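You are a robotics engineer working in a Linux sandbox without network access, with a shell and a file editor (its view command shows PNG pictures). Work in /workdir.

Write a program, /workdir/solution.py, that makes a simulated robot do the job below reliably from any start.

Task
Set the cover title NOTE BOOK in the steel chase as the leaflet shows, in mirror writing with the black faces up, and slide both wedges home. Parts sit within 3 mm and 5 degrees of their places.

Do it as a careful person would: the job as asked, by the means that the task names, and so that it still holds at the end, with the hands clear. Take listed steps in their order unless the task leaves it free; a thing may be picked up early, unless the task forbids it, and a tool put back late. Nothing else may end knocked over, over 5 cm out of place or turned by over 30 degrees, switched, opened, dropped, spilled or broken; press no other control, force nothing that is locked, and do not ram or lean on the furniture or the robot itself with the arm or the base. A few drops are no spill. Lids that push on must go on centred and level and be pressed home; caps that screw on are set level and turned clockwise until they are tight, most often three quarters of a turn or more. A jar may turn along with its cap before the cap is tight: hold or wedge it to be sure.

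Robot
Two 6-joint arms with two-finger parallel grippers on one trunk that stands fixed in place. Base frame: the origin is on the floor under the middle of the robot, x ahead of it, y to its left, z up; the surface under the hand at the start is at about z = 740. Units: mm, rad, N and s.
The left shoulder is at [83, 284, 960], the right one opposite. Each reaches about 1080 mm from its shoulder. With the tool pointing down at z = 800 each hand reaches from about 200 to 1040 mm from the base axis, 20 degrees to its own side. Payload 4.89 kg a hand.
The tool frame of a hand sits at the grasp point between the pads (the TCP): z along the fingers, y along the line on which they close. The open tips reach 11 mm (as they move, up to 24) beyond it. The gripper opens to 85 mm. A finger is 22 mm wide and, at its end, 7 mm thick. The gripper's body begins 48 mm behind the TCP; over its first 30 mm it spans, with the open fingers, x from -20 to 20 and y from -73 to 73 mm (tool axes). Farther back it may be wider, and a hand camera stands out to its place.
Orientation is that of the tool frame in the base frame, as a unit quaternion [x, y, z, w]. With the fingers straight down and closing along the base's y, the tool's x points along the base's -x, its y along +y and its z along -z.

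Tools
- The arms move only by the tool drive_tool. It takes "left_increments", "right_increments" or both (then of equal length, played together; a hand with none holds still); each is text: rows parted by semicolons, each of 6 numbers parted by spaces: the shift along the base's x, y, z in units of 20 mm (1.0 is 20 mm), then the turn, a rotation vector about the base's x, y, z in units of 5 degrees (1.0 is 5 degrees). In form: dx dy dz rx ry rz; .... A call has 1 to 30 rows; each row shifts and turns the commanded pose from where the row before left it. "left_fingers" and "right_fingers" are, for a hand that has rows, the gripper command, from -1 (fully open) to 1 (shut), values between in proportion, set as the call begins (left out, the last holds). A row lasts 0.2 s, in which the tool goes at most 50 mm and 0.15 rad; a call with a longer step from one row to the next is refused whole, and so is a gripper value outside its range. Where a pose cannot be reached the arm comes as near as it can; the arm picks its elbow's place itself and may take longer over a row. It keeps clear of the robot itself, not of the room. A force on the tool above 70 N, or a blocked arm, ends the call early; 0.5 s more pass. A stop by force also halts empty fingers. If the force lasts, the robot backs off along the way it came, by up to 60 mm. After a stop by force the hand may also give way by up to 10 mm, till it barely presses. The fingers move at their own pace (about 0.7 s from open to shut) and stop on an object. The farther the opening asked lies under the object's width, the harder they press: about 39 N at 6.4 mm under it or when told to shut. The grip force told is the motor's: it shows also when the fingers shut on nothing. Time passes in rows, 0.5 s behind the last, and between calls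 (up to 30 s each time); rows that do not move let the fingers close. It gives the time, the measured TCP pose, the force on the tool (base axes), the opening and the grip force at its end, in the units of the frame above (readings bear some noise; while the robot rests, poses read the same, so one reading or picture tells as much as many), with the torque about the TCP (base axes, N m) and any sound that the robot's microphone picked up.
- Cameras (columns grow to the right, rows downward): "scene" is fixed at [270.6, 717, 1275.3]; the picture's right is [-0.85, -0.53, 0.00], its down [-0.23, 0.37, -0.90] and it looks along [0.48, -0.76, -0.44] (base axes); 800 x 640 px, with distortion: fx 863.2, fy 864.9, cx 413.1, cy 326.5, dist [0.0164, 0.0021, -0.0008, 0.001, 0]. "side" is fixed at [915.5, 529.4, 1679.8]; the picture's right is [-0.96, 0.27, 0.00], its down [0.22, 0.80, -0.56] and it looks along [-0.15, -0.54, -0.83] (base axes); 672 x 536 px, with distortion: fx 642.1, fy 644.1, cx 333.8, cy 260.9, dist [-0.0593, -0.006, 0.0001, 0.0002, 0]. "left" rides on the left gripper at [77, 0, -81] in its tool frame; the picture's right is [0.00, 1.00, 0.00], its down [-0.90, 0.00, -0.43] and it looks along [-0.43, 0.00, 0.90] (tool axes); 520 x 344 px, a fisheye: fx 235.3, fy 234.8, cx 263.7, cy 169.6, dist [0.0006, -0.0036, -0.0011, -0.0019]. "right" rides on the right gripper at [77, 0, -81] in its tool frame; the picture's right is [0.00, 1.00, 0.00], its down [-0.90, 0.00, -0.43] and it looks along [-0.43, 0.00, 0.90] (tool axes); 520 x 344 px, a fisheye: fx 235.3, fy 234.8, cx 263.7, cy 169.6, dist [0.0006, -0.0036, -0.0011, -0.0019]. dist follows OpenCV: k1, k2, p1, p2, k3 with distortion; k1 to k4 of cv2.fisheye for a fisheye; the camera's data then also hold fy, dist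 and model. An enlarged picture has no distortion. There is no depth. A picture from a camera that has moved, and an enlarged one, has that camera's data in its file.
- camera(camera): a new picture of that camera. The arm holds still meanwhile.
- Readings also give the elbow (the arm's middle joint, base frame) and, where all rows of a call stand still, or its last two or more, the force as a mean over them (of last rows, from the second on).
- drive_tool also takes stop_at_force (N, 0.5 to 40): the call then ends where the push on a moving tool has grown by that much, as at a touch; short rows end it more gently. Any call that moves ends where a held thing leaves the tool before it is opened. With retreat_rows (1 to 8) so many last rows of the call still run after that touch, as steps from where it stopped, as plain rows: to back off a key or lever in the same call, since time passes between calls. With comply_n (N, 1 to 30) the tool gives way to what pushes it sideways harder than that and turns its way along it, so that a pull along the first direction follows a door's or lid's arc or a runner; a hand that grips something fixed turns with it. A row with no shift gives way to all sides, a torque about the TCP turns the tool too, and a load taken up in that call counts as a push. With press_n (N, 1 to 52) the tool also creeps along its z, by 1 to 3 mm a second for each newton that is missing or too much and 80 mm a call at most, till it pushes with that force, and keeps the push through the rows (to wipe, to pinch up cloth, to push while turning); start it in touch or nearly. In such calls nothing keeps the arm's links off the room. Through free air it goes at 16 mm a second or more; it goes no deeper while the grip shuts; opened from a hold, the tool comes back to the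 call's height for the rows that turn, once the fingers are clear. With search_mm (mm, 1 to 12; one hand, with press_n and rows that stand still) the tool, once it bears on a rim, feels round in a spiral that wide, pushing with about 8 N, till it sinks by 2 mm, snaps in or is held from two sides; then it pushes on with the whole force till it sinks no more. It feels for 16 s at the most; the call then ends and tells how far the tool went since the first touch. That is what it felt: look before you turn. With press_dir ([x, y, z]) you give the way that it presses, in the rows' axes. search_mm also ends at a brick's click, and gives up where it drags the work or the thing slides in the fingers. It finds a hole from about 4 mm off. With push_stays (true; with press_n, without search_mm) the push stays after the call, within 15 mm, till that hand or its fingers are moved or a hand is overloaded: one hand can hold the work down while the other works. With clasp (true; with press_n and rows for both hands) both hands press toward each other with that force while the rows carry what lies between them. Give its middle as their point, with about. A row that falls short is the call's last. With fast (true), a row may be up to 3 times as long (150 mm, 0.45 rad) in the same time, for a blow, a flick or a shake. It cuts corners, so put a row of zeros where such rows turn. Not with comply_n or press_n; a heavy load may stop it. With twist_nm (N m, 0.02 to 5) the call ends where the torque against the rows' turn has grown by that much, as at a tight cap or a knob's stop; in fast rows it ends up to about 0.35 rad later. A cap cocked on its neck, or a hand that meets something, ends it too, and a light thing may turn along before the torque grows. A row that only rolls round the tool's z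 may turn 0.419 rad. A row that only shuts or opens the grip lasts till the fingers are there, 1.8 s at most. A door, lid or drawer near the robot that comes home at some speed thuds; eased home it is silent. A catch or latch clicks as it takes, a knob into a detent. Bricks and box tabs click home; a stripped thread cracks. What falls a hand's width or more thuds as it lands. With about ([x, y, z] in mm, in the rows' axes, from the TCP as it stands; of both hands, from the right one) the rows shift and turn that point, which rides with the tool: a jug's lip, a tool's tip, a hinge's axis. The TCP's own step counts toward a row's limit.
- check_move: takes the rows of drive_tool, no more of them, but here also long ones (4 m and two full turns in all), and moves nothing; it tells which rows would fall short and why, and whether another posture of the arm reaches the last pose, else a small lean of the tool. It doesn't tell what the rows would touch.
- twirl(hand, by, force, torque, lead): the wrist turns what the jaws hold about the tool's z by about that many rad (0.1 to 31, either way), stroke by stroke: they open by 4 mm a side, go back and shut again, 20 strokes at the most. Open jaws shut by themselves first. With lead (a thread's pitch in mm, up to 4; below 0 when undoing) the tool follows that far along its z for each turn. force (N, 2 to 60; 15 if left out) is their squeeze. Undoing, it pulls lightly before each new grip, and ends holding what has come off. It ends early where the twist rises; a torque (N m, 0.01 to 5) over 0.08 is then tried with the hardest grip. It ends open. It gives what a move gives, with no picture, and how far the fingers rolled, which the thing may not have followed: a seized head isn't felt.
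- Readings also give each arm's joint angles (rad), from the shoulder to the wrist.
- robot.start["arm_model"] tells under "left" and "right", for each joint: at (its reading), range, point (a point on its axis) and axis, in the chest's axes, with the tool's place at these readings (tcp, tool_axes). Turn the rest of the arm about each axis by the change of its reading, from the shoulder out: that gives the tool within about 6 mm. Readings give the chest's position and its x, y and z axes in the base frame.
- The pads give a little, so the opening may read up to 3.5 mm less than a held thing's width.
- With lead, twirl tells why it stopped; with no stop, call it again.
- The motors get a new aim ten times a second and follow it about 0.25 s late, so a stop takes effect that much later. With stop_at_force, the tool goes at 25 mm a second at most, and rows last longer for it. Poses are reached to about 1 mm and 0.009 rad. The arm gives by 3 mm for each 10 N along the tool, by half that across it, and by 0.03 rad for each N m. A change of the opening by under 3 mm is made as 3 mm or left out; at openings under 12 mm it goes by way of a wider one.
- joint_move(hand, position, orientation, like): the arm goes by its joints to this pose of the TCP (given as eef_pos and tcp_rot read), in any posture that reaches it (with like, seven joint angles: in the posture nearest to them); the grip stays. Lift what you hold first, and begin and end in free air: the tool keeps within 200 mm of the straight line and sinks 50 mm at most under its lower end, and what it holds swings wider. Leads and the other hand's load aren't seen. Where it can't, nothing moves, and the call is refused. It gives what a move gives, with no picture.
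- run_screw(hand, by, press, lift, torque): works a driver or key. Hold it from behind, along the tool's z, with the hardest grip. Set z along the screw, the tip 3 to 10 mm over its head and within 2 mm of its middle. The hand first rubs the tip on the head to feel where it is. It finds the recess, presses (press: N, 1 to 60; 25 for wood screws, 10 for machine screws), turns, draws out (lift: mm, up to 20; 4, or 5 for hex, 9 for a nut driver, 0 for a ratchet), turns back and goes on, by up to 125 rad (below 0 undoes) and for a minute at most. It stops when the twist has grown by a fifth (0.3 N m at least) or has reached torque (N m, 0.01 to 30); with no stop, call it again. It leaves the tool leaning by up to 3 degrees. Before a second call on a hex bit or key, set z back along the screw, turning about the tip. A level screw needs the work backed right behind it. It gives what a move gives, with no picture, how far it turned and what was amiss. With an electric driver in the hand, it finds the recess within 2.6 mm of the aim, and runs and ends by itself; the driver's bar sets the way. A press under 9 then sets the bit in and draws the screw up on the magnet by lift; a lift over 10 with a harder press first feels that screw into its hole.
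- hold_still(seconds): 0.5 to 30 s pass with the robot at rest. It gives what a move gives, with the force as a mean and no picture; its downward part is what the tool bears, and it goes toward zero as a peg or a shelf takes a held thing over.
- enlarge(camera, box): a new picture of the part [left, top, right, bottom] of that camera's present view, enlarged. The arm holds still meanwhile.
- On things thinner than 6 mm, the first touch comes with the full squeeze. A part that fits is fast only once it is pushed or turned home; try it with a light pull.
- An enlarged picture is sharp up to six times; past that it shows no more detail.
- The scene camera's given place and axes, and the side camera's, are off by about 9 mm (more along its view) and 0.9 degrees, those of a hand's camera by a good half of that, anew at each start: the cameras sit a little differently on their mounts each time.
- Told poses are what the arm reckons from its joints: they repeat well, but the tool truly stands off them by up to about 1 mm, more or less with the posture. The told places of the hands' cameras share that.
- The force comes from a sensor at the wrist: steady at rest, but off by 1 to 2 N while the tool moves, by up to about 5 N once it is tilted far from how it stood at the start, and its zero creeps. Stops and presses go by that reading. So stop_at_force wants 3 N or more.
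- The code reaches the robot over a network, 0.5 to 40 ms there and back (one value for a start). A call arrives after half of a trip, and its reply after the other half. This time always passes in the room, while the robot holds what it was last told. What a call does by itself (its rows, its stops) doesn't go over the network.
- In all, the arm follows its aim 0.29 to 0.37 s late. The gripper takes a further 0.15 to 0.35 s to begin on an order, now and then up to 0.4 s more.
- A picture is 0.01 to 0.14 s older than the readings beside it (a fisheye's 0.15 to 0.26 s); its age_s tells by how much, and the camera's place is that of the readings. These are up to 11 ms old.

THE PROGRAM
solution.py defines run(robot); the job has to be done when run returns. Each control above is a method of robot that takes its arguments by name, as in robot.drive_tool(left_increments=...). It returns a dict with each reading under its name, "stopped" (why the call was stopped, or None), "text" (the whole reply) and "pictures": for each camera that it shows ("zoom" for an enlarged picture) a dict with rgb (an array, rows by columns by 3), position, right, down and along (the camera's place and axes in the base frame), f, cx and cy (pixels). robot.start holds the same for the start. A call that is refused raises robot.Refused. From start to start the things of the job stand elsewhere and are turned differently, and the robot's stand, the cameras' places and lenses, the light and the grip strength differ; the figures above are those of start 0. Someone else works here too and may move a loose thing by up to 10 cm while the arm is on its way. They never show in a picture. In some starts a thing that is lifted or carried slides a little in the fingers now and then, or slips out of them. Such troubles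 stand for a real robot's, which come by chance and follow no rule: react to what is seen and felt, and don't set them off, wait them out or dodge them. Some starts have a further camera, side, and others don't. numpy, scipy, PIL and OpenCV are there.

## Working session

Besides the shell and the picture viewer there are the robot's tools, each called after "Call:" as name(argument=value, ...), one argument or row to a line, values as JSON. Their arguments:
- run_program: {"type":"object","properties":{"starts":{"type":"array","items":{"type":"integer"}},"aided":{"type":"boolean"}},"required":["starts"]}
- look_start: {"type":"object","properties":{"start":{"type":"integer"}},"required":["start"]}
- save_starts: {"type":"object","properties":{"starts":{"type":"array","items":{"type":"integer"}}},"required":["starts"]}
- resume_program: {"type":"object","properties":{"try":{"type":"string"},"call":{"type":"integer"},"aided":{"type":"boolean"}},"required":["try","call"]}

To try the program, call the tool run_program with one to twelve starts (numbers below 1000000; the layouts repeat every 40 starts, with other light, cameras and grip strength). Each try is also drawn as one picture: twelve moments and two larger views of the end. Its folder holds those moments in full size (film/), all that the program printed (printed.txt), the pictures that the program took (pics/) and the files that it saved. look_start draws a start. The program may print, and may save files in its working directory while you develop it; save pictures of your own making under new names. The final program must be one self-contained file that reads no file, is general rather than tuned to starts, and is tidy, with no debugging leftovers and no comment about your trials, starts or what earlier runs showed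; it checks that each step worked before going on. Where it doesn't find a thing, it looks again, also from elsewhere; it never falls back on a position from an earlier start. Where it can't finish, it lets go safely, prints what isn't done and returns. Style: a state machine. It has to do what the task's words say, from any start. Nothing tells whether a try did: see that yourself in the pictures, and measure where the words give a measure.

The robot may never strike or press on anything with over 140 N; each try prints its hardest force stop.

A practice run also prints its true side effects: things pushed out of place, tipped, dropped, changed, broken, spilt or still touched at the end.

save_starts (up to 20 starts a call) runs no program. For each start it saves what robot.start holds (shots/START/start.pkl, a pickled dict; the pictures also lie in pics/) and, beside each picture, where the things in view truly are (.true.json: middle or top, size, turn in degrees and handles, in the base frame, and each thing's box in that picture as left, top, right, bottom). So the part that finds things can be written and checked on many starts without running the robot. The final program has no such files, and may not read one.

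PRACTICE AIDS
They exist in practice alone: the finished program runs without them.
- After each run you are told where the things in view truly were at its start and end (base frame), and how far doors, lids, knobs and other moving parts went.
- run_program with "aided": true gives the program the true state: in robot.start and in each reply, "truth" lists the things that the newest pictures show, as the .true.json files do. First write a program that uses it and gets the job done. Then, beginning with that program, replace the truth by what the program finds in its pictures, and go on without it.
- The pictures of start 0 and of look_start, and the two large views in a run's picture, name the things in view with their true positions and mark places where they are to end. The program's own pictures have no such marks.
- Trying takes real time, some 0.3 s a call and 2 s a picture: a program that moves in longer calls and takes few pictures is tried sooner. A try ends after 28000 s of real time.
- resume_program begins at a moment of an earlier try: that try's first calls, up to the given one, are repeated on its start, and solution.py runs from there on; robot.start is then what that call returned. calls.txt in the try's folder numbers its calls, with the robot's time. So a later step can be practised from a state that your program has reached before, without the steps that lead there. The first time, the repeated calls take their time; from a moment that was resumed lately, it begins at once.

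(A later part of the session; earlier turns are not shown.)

```bash
cd /workdir; cat runs/012_start8/log.txt | head -300
```

```text
[21]    feel 4 touch left 16.2 of 64.8
[47]    calib ('[681. -69.5 772.2]', np.float64(-90.05)) [ 4.2 -0.3 3.3] [ 0.1 -0.2 -0.3] [([681.0, -70.0, 761.0], -90.0)]
[47]    calib ('[681.1 -69.5 772.2]', np.float64(-90.12)) [-2.  0.  2.3] [-0.2 -0.6 0.3] [([681.0, -70.0, 761.0], -90.0)]
[47] survey [ 560. -488. 882. 348.] [ 892. -282. 142.] level 753.2 [('or', 743, -225, 646), ('or', 827, -191, 787), ('br', 568, -142, 764), ('br', 684, 158, 625), ('br', 775, 65, 655), ('br', 624, 67, 896), ('br', 770, -310, 1332), ('br', 790, 308, 599), ('br', 826, 243, 751), ('br', 668, 61, 820), ('br', 871, 254, 828), ('wa', 564, -285, 1101), ('wa', 673, -419, 4239), ('le', 521, 139, 434), ('le', 675, 285, 461), ('be', 655, -252, 2058), ('be', 860, -362, 4129)]
[47] CHOOSE 0 bar [ 860.5 -362.3 765.2]
[51]    rec 2 r bar r0.82 [ 861.7 -362.  762.2] yaw 120 face 1 tilt 0 low 753.2 | T bar d[0.7 0. 1.2] yaw+0.1 tilt 0
[51]    plan right face None merit 2.66 w 20.0 open 34 lean 0 tip [ 0.  0. -3.7]
[53]    feel 6 free left -0.5 of 32.1
[55]    picked 20.0
[57]    hand r0.74 [-1.1 0.2 1.8] [-0. -1.  0.1] | T bar d[ 0.2 1.9 -0.2] yaw+0.4 tilt 0
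[57]    hand r0.78 [-0.9 0.1 4.9] [ 0. -4.3 -0.1] | T bar d[ 0.3 1.7 -3.2] yaw+0.6 tilt 0
[59]    feel 4 touch left 8.2 of 47.0
[61]    feel 5 free left 1.6 of 10.0
[66]    feel 5 free left -0.7 of 33.5
[67]    feel 6 touch left 3.0 of 24.9
[68]    push bar v True
[70]    at bar r0.98 [-0.1 0.2] 0.1deg | T bar d[ 0.1 -0.2 1.2] yaw-0.0 tilt 0
[70] CHOOSE 1 block [ 655. -252.2 765.2]
[74]    rec 2 r block r0.87 [ 657.2 -251.4 762.2] yaw 3 face 1 tilt 0 low 753.2 | T block d[0.2 0.6 1.2] yaw+0.3 tilt 0
[74]    plan right face None merit 2.54 w 58.0 open 72 lean 0 tip [ 2.7 0. -3.7]
[76]    feel 6 free left -0.2 of 31.5
[78]    picked 58.0
[79]    STOP stopped in row 10 (right hand): the held thing left the tool; the commanded pose is now the measured one
[79] TROUBLE in carry : the part slipped out of the fingers
[84]    search
[84] CHOOSE 1 block [ 670.3 -138.7 765.2]
[88]    rec 2 r block r0.79 [ 667.8 -134.2 777.1] yaw 143 face 0 tilt 165 low 760.2 | T block d[0.8 0.8 2.1] yaw+0.2 tilt 14
[88]    plan right face None merit 2.37 w 58.0 open 72 lean 15 tip [-5.4 0.  3.7]
[90]    feel 6 free left -0.4 of 45.5
[92]    picked 58.0
[94]    hand r0.75 [-2.8 0.1 2. ] [-0. -0.8 0. ] | T block d[-0.2 3.1 -0. ] yaw+0.2 tilt 1
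[94]    hand r0.76 [-3.  0.1 2.4] [-0. -3.3 0.2] | T block d[-0.2 3.3 -0.4] yaw-0.0 tilt 1
[96]    feel 4 touch left 10.0 of 46.3
[98]    feel 5 touch left 3.6 of 10.0
[103]    feel 5 free left -0.3 of 33.8
[104]    feel 6 touch left 2.9 of 24.9
[105]    push block v True
[107]    at block r0.94 [0.1 0.8] 0.2deg | T block d[-0.5 1.1 1.2] yaw+0.1 tilt 0
[107] CHOOSE 2 spacer [521.6 139.8 765.2]
[111]    rec 2 r spacer r0.94 [522.3 138.5 750.7] yaw -163 face 0 tilt 180 low 741.2 | T spacer d[0.3 0.5 1.7] yaw+0.1 tilt 0
[111]    plan right face None merit 2.48 w 25.0 open 39 lean 0 tip [-5.4 0.  5.8]
[113]    feel 6 free left -0.3 of 44.8
[115]    picked 25.2
[117]    hand r0.80 [-1.9 0.4 -2.9] [-0. -8.4 0.7] | T spacer d[-0.3 1.4 3.5] yaw-0.6 tilt 0
[117]    hand r0.83 [-6.4 0.2 0.5] [ 0.1 -16.1 -0.6] | T spacer d[-0.1 5.9 0.1] yaw+0.8 tilt 0
[119]    feel 4 touch left 8.9 of 47.0
[121]    feel 5 touch left 3.4 of 10.0
[126]    feel 5 free left -0.4 of 33.6
[127]    feel 6 touch left 3.6 of 24.4
[128]    push spacer v True
[130]    at spacer r0.98 [-0.2 -0. ] -0.3deg | T spacer d[0.7 1.1 1.7] yaw-0.4 tilt 0
[130] CHOOSE 3 E [ 568.1 -142.8 765.2]
[134]    rec 2 r O r0.94 [ 569.6 -143.9 763.7] yaw 3 face 1 tilt 0 low 753.2 | T o d[0.6 0.1 0.7] yaw-0.5 tilt 0
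[134] CHOOSE 3 E [775.3 65.9 765.2]
[139]    rec 2 l K r0.91 [777.4 64.6 763.7] yaw -76 face 1 tilt 0 low 753.2 | T k d[0.4 0.6 0.7] yaw-0.3 tilt 0
[139] CHOOSE 3 E [684.1 158.5 765.2]
[143]    rec 2 l E r0.89 [685.7 159.9 763.7] yaw 119 face 1 tilt 0 low 753.2 | T e d[0.7 0.9 0.7] yaw+0.5 tilt 0
[144]    plan right face None merit 2.64 w 25.0 open 39 lean 0 tip [ 5.6 0. -5.6]
[146]    feel 6 free left 0.2 of 32.4
[148]    picked 25.2
[150]    hand r0.72 [-1.2 0.3 -0.6] [ 0. -3.1 0.1] | T e d[-0.2 1.7 1.8] yaw-0.5 tilt 0
[150]    hand r0.72 [-1.6 0.2 -0.1] [-0. -3.1 1.1] | T e d[-0.1 2.1 1.3] yaw-1.4 tilt 0
[152]    feel 4 touch left 8.9 of 47.2
[154]    feel 5 touch left 3.2 of 10.0
[159]    feel 5 free left 0.3 of 32.4
[160]    feel 6 touch left 3.4 of 25.4
[161]    push E v True
[163]    at E r0.80 [-0.2 0.3] -0.3deg | T e d[0.5 0.1 0.7] yaw-0.4 tilt 0
[163] CHOOSE 4 T [668.1 62. 765.2]
[167]    rec 2 r T r0.94 [668.1 61.6 763.7] yaw -163 face 1 tilt 0 low 753.2 | T t d[0.1 0.6 0.7] yaw-0.1 tilt 0
[167]    plan right face None merit 2.03 w 25.0 open 33 lean 0 tip [ 4.  0. -3.4]
[169]    feel 6 touch left 1.5 of 30.7
[171]    picked 25.2
[173]    hand r0.75 [-1.8 -0.2 1.3] [-0.  0.5 0.5] | T t d[ 0.8 2.4 -0.3] yaw-0.5 tilt 0
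[173]    hand r0.75 [-2.4 -0.3 2.1] [-0.  0.5 0.1] | T t d[ 0.9 3. -1.1] yaw-0.1 tilt 0
[175]    feel 4 touch left 9.2 of 46.9
[177]    feel 5 free left 1.1 of 10.0
[182]    feel 5 free left 0.5 of 33.2
[183]    feel 6 touch left 3.6 of 25.2
[184]    push T v True
[186]    at T r0.84 [-0.1 0. ] -0.4deg | T t d[0.6 0.1 0.7] yaw-0.4 tilt 0
[186] CHOOSE 5 O [ 569.6 -143.9 763.7]
[190]    rec 2 r O r0.94 [ 569.5 -143.6 763.7] yaw 3 face 1 tilt 0 low 753.2 | T o d[0.5 0.4 0.7] yaw-0.6 tilt 0
[190]    plan right face None merit 2.64 w 25.0 open 39 lean 0 tip [ 4.3 0. -5.6]
[192]    feel 6 free left 0.5 of 31.9
[194]    picked 25.2
[196]    hand r0.78 [-0.4 0.4 -0.5] [ 0. -1.5 -0.3] | T o d[ 0.3 -0.5 1.9] yaw+0.2 tilt 1
[196]    hand r0.78 [-0.5 0.5 -0.3] [ 0. -1.6 -0.7] | T o d[ 0.4 -0.7 1.7] yaw+0.5 tilt 1
[198]    feel 4 touch left 9.2 of 46.5
[200]    feel 5 touch left 2.6 of 10.0
[205]    feel 5 free left 0.2 of 33.2
[206]    feel 6 touch left 3.2 of 24.2
[207]    push O v True
[209]    at O r0.86 [ 0.4 -0.4] -0.2deg | T o d[1.3 0. 0.7] yaw-0.3 tilt 0
[209] CHOOSE 6 N [624.8 67.9 765.2]
[213]    rec 2 r N r0.90 [625.1 67.5 763.7] yaw -4 face 1 tilt 0 low 753.2 | T n d[0.1 0.5 0.7] yaw+0.4 tilt 0
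[213]    plan right face None merit 2.64 w 25.0 open 39 lean 0 tip [-2.4 0. -5.6]
[215]    feel 6 free left -0.3 of 33.9
[218] TROUBLE in pick : the fingers did not close on the part
[223]    search
[223] CHOOSE 6 N [591.9 108.3 765.2]
[227]    rec 2 r N r0.93 [591.5 107.7 763.7] yaw 173 face 1 tilt 0 low 753.2 | T n d[0.5 0.7 0.7] yaw-0.1 tilt 0
[227]    plan right face None merit 2.64 w 25.0 open 39 lean 0 tip [-2.4 0. -5.6]
[229]    feel 6 free left 0.0 of 32.1
[231]    picked 25.2
[233]    hand r0.85 [ 0.2 0.7 -1.5] [0. 1.1 0.6] | T n d[1.2 0.2 2.7] yaw-0.7 tilt 0
[233]    hand r0.85 [-0.  0.7 -1.3] [0. 1.1 0.9] | T n d[ 1.2 -0.1 2.5] yaw-0.9 tilt 0
[235]    feel 4 touch left 9.2 of 47.1
[237]    feel 5 touch left 3.9 of 10.0
[242]    feel 5 free left -0.1 of 33.2
[243]    feel 6 touch left 3.4 of 24.9
[244]    push N v True
[246]    at N r0.86 [0.8 0.5] -0.1deg | T n d[ 0.1 -0.3 0.7] yaw-0.2 tilt 0
[246] CHOOSE 7 rule [ 770.9 -310.7 765.2]
[250]    rec 2 r rule r0.75 [ 771.5 -309.7 763.7] yaw 90 face 1 tilt 0 low 753.2 | T rule d[0.5 0.3 0.7] yaw-0.1 tilt 0
[250]    plan right face None merit 2.70 w 8.0 open 22 lean 0 tip [ 0.  0. -5.6]
[252]    feel 6 free left -0.8 of 32.3
[254]    picked 7.9
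[256]    hand r0.56 [-1.7 0.8 0.9] [ 0. -0.2 -0.2] | T rule d[-0.5 1.8 0.3] yaw-0.0 tilt 0
[256]    hand r0.59 [-2.5 0.5 10.2] [ -0. -13.1 -0.6] | T rule d[-0.2 2.4 -9. ] yaw+0.4 tilt 0
[258]    feel 4 touch left 8.1 of 46.9
[260]    feel 5 free left 1.2 of 10.0
[265]    feel 5 free left -0.2 of 32.9
[266]    feel 6 touch left 3.0 of 24.5
[267]    push rule v True
[269]    at rule r0.58 [-0.  0.7] 0.3deg | T rule d[-0.2 0.7 0.7] yaw+0.2 tilt 0
[269] CHOOSE 8 spacer [675.2 285.1 765.2]
[274]    rec 2 l spacer r0.91 [674.6 285.3 762.7] yaw -115 face 1 tilt 0 low 753.2 | T spacer d[0.6 0.3 1.7] yaw-0.1 tilt 0
[274]    plan left face 1 merit 2.67 w 17.0 open 31 lean 0 tip [ 0.  0. -3.9]
[276]    feel 6 free left -0.0 of 31.5
[278]    picked 16.7
[280]    hand r0.53 [ 1.7 -0.4 -1.7] [-0.  1.1 -0.1] | T spacer d[-0.6 -0.2 2.4] yaw-0.1 tilt 1
[280]    hand r0.55 [-6.  0.9 6.4] [ 0. -5.1 -0.1] | T spacer d[ 7.1 1.1 -5.6] yaw-0.1 tilt 1
[282]    feel 4 touch left 9.2 of 66.4
[284]    rested [465.8 119.8 750.7]
[284] CHOOSE 8 spacer [465.8 119.8 750.7]
[289]    rec 2 r spacer r0.95 [465.6 120.3 750.7] yaw 90 face 0 tilt 180 low 741.2 | T spacer d[0.6 0.3 1.7] yaw-0.2 tilt 0
[289]    plan right face None merit 2.61 w 17.0 open 31 lean 0 tip [0. 7.1 5.8]
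[291]    feel 6 free left -0.6 of 45.5
[293]    picked 16.7
[295]    hand r0.42 [ 0.5 0.3 -2.7] [-0. -6.3 -0.6] | T spacer d[ 0.5 -0.3 4.5] yaw+0.7 tilt 0
[295]    hand r0.42 [-3.7 0.4 1.5] [ -0. -11.2 -0.2] | T spacer d[-3.7 -0.5 0.3] yaw+0.3 tilt 0
[297]    feel 4 touch left 9.1 of 47.0
[299]    feel 5 touch left 2.7 of 10.0
[304]    feel 5 free left 0.1 of 32.7
[305]    feel 6 touch left 3.8 of 28.0
[306]    push spacer v True
[308]    at spacer r0.93 [-0.2 1.8] -0.7deg | T spacer d[-1.2 0.8 1.7] yaw-0.8 tilt 0
[310]    feel 5 free left -0.2 of 32.8
[311]    feel 6 touch left 3.6 of 8.2
[312]    push spacer v True
[314]    at spacer r0.93 [0.1 2. ] -0.3deg | T spacer d[-1.2 1.1 1.7] yaw-0.3 tilt 0
[316]    feel 5 free left 0.3 of 32.7
[317]    feel 6 touch left 3.7 of 8.1
[318]    push spacer v True
[320]    at spacer r0.93 [0.1 1.9] -0.6deg | T spacer d[-1.2 0.7 1.7] yaw-0.7 tilt 0
[322]    feel 5 free left 0.6 of 32.7
[323]    feel 6 touch left 3.7 of 8.5
[324]    push spacer v True
[326]    at spacer r0.92 [-0. 2.] -0.7deg | T spacer d[-1.2 0.6 1.7] yaw-0.7 tilt 0
[326] CHOOSE 9 K [777.4 64.6 763.7]
[331]    rec 2 l K r0.91 [777.7 64.6 763.7] yaw -76 face 1 tilt 0 low 753.2 | T k d[0.7 0.6 0.7] yaw-0.3 tilt 0
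[332]    plan right face None merit 2.64 w 25.0 open 39 lean 0 tip [ 2.3 0. -5.6]
[334]    feel 6 free left 0.5 of 32.6
[336]    picked 25.2
[338]    hand r0.78 [-2.5 0.2 1.4] [ 0. -1.6 -0.6] | T k d[ 0.3 2.5 -1.2] yaw+0.8 tilt 1
[338]    hand r0.78 [-3.6 0.2 2.7] [ 0. -1.6 0. ] | T k d[ 0.2 3.6 -2.5] yaw+0.2 tilt 1
[340]    feel 4 touch left 8.9 of 47.4
[342]    feel 5 touch left 2.3 of 10.0
[347]    feel 5 free left -0.4 of 33.0
[348]    feel 6 touch left 3.5 of 24.7
[349]    push K v True
[351]    at spacer r0.88 [-0.4 2. ] -0.6deg | T spacer d[-1.3 0.  1.7] yaw-0.7 tilt 0
[351]    at K r0.86 [0.3 0.7] -0.5deg | T k d[-0.1 -0.1 0.7] yaw-0.6 tilt 0
[351] CHOOSE 10 O [826.5 243.8 765.2]
[356]    rec 2 l O r0.92 [829. 243.5 763.7] yaw 5 face 1 tilt 0 low 753.2 | T o d[1. 0.5 0.7] yaw-0.5 tilt 0
[356]    plan left face 1 merit 2.63 w 25.0 open 39 lean 0 tip [ 0.  0. -3.4]
[358]    feel 6 free left 0.6 of 30.4
[360]    picked 25.2
[362]    hand r0.80 [-0.5 0.8 -0.7] [ 0. -1.7 -0.7] | T o d[0.8 1.6 1.6] yaw+0.1 tilt 1
[362]    hand r0.80 [-0.8 0.8 -0.3] [-0. -1.6 0.6] | T o d[1.1 1.5 1.2] yaw-1.1 tilt 1
[364]    feel 4 touch left 8.9 of 65.7
[366]    rested [465.3 89.1 751.7]
[366] CHOOSE 10 O [465.3 89.1 751.7]
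[371]    rec 2 r O r0.94 [465.  89.4 751.7] yaw -0 face 1 tilt 0 low 741.2 | T o d[-0.  0.4 0.7] yaw-0.3 tilt 0
[371]    plan right face None merit 2.64 w 25.0 open 39 lean 0 tip [ 4.3 0. -5.6]
[374]    feel 6 free left -0.3 of 45.2
[376]    picked 25.2
[378]    hand r0.72 [-0.5 0.4 -1.3] [-0. -2.6 0.3] | T o d[-0.4 0.7 2.8] yaw-0.5 tilt 1
[378]    hand r0.72 [-1.1 0.5 -0.6] [-0. -2.7 0.8] | T o d[-0.4 1.3 2.2] yaw-0.9 tilt 1
[380]    feel 4 touch left 9.1 of 47.6
[382]    feel 5 touch left 2.8 of 10.0
[387]    feel 5 free left 0.8 of 32.7
[388]    feel 6 touch left 3.4 of 23.6
[389]    push O v True
[391]    at spacer r0.85 [-1.1 1.8] -0.4deg | T spacer d[-0.7 0.8 1.7] yaw-0.5 tilt 0
[391]    at O r0.88 [0. 0.6] -0.3deg | T o d[0.4 0.4 0.7] yaw-0.3 tilt 0
[391] CHOOSE 11 O [871.4 254.4 765.2]
[396]    rec 2 l O r0.90 [873.1 255.8 763.7] yaw 174 face 1 tilt 0 low 753.2 | T o d[0.1 0.8 0.7] yaw+0.0 tilt 0
[396]    plan left face 1 merit 2.64 w 21.8 open 36 lean 0 tip [ 0.  0. -3.4]
[398]    feel 6 free left -0.5 of 31.4
[400]    picked 22.0
[402]    hand r0.80 [-1.1 0.5 0.2] [ 0. -1.3 -0.5] | T o d[1.5 1. 0.3] yaw+0.8 tilt 0
[402]    hand r0.80 [-1.3 0.5 0.4] [-0. -1.3 0.5] | T o d[1.6 0.9 0.1] yaw-0.2 tilt 0
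[404]    feel 4 touch left 8.8 of 66.0
[406]    rested [465.  89.6 751.7]
[406] CHOOSE 11 O [465.  89.6 751.7]
[411]    rec 2 r O r0.92 [464.9 90.1 751.7] yaw -90 face 1 tilt 0 low 741.2 | T o d[-0.1 0.1 0.7] yaw-0.2 tilt 0
[411]    plan right face None merit 2.64 w 25.0 open 39 lean 0 tip [ 4.3 0. -5.6]
[413]    feel 6 free left -0.4 of 43.5
[415]    picked 25.2
[417]    hand r0.75 [-0.4 0.3 -1.5] [-0. -3. -0.8] | T o d[-0.2 0.3 2.2] yaw+0.8 tilt 0
[417]    hand r0.74 [-1.  0.3 -0.8] [-0. -3.1 0.6] | T o d[-0.1 1.  1.5] yaw-0.6 tilt 0
[419]    feel 4 touch left 9.1 of 47.7
[421]    feel 5 touch left 3.0 of 10.0
[426]    feel 5 free left 0.7 of 33.3
[427]    feel 6 touch left 3.7 of 24.5
[428]    push O v True
[430]    at spacer r0.83 [-0.7 2.2] -1.3deg | T spacer d[-1.3 0.6 1.7] yaw-1.4 tilt 0
[430]    at O r0.88 [0.3 0.8] -0.1deg | T o d[0.1 0.6 0.7] yaw-0.2 tilt 0
[432]    feel 5 free left -0.1 of 32.8
[433]    feel 6 touch left 3.8 of 8.0
[434]    push O v True
[436]    at spacer r0.84 [-0.9 1.9] -0.3deg | T spacer d[-0.9 0.7 1.7] yaw-0.4 tilt 0
[436]    at O r0.87 [-0.2 0.4] -5.1deg | T o d[ 0.6 -0.2 0.7] yaw-5.1 tilt 0
[438]    feel 5 free left -0.6 of 32.8
[439]    feel 6 touch left 3.9 of 8.0
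[440]    push O v True
[442]    at spacer r0.83 [-0.8 2.1] -0.7deg | T spacer d[-1.3 0.8 1.7] yaw-0.8 tilt 0
[442]    at O r0.87 [-0.4 0.5] -4.8deg | T o d[0.4 0.2 0.7] yaw-4.8 tilt 0
[444]    feel 5 free left -0.3 of 33.2
[445]    feel 6 touch left 3.6 of 8.3
[446]    push O v True
[448]    at spacer r0.83 [-0.9 2.1] -0.8deg | T spacer d[-1.1 0.6 1.7] yaw-0.8 tilt 0
[448]    at O r0.87 [-0.2 0.4] -5.0deg | T o d[ 0.5 -0.3 0.7] yaw-5.1 tilt 0
[448] CHOOSE 12 B [790.9 308.8 765.2]
[453]    rec 2 l B r0.92 [792.7 310.6 763.7] yaw 160 face 1 tilt 0 low 753.2 | T b d[0.7 0.6 0.7] yaw-0.5 tilt 0
[453]    plan left face 1 merit 2.65 w 18.8 open 33 lean 0 tip [ 0.  0. -3.4]
[455]    feel 6 free left 0.3 of 30.6
[457]    picked 18.7
[458]    STOP stopped in row 4 (left hand): the held thing left the tool; the commanded pose is now the measured one
[458] TROUBLE in carry : the part slipped out of the fingers
[463]    search
[463] CHOOSE 12 B [768.1 293.5 765.2]
[467]    rec 2 l B r0.93 [771.3 295.1 763.7] yaw 165 face 1 tilt 0 low 753.2 | T b d[0.3 1.1 0.7] yaw-0.3 tilt 0
[467]    plan left face 1 merit 2.65 w 18.8 open 33 lean 0 tip [ 0.  0. -3.4]
[469]    feel 6 free left 0.4 of 28.7
[471]    picked 18.7
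[473]    hand r0.78 [-1.3 0.8 -1. ] [-0. -1.5 0.1] | T b d[0.5 0.7 1.4] yaw+0.2 tilt 0
[473]    hand r0.78 [-1.6 0.8 -0.7] [-0. -1.5 0.8] | T b d[0.7 0.7 1.1] yaw-0.5 tilt 0
[475]    feel 4 touch left 9.0 of 66.4
[477]    rested [465.3 119.4 751.7]
[477] CHOOSE 12 B [465.3 119.4 751.7]
[482]    rec 2 r B r0.89 [465.9 119.7 751.7] yaw -91 face 1 tilt 0 low 741.2 | T b d[0.9 0.7 0.7] yaw-0.8 tilt 0
[482]    plan right face None merit 2.64 w 25.0 open 39 lean 0 tip [ 5.7 0. -5.6]
[484]    feel 6 free left -0.8 of 44.8
[486]    picked 25.2
[487]    STOP stopped in row 9 (right hand): the held thing left the tool; the commanded pose is now the measured one
[487] TROUBLE in carry : the part slipped out of the fingers
[492]    search
[492] CHOOSE 12 B [576.  -9.5 765.2]
[496]    rec 2 r B r0.87 [575.8 -10. 763.7] yaw -91 face 1 tilt 0 low 753.2 | T b d[0.8 1. 0.7] yaw+0.0 tilt 0
[496]    plan right face None merit 2.63 w 18.8 open 33 lean 0 tip [ 0. -7.1 -5.6]
[498]    feel 6 free left -0.7 of 32.4
[500]    picked 18.7
[502]    hand r0.80 [-0.3 -0.1 -0.7] [ 0. -3. -0.4] | T b d[ 1.3 -0.1 1.5] yaw+0.2 tilt 0
[502]    hand r0.79 [-1.1 -0.1 0.1] [-0. -3.  0.3] | T b d[ 2.1 -0.1 0.7] yaw-0.5 tilt 0
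[504]    feel 4 touch left 9.2 of 46.5
[506]    feel 5 touch left 2.8 of 10.0
[511]    feel 5 free left 0.4 of 32.7
[512]    feel 6 touch left 3.6 of 28.8
[513]    push B v True
[515]    at spacer r0.83 [-0.7 2.1] -1.1deg | T spacer d[-1.1 0.6 1.7] yaw-1.2 tilt 0
[515]    at B r0.81 [0.4 0.6] 0.4deg | T b d[0.2 0.2 0.7] yaw+0.3 tilt 0
[517]    feel 5 free left -0.4 of 32.8
[518]    feel 6 touch left 3.6 of 8.3
[519]    push O v True
[521]    at bar r0.86 [-0.2 -1.3] 0.0deg | T bar d[ 1.8 -0.2 1.2] yaw-0.0 tilt 0
[521]    at spacer r0.84 [-1.1 1.8] -0.4deg | T spacer d[-0.9 0.7 1.7] yaw-0.4 tilt 0
[521]    at O r0.86 [0. 0.1] 5.1deg | T o d[ 0.8 -0.4 0.7] yaw+5.0 tilt 0
[521] CHOOSE 13 short stick [ 564.8 -285.8 765.2]
[525]    rec 2 r short stick r0.70 [ 569.2 -290.6 762.2] yaw -5 face 1 tilt 0 low 753.2 | T stick d[0.2 0.4 1.2] yaw-0.6 tilt 0
[525]    plan right face None merit 2.39 w 11.7 open 26 lean 0 tip [ -5.6 -27.2 -3.7]
[527]    feel 6 free left 0.2 of 32.0
[529]    picked 11.5
[532]    hand r0.82 [-1.4 0.6 1.8] [-0.  0.2 0.7] | T stick d[-0.8 -0.4 -0. ] yaw+0.2 tilt 1
[532]    hand r0.82 [-0.5 0.6 2.3] [ 0. -3.7 0.7] | T stick d[ 0.2 -0.6 -0.4] yaw+0.2 tilt 1
[534]    feel 4 touch left 7.4 of 46.7
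[536]    feel 5 touch left 2.7 of 10.0
[541]    feel 5 free left 0.3 of 21.4
[542]    feel 6 free left 0.4 of 23.3
[543]    push short stick v False
[545]    at spacer r0.83 [-0.8 2. ] -0.8deg | T spacer d[-0.8 0.7 1.7] yaw-0.9 tilt 0
[545]    at short stick r0.89 [ 1.2 12.4] -0.4deg | T stick d[0.2 0.4 1.2] yaw-0.5 tilt 0
[547]    feel 5 free left -0.3 of 33.7
[548]    feel 6 touch left 3.2 of 18.8
[549]    push short stick v True
[551]    at spacer r0.83 [-0.9 2.1] -0.2deg | T spacer d[-1.1 1.2 1.7] yaw-0.3 tilt 0
[551]    at short stick r0.87 [1.3 0.1] -0.4deg | T stick d[0.3 0.8 1.2] yaw-0.4 tilt 0
[553]    feel 5 free left 0.1 of 21.4
```

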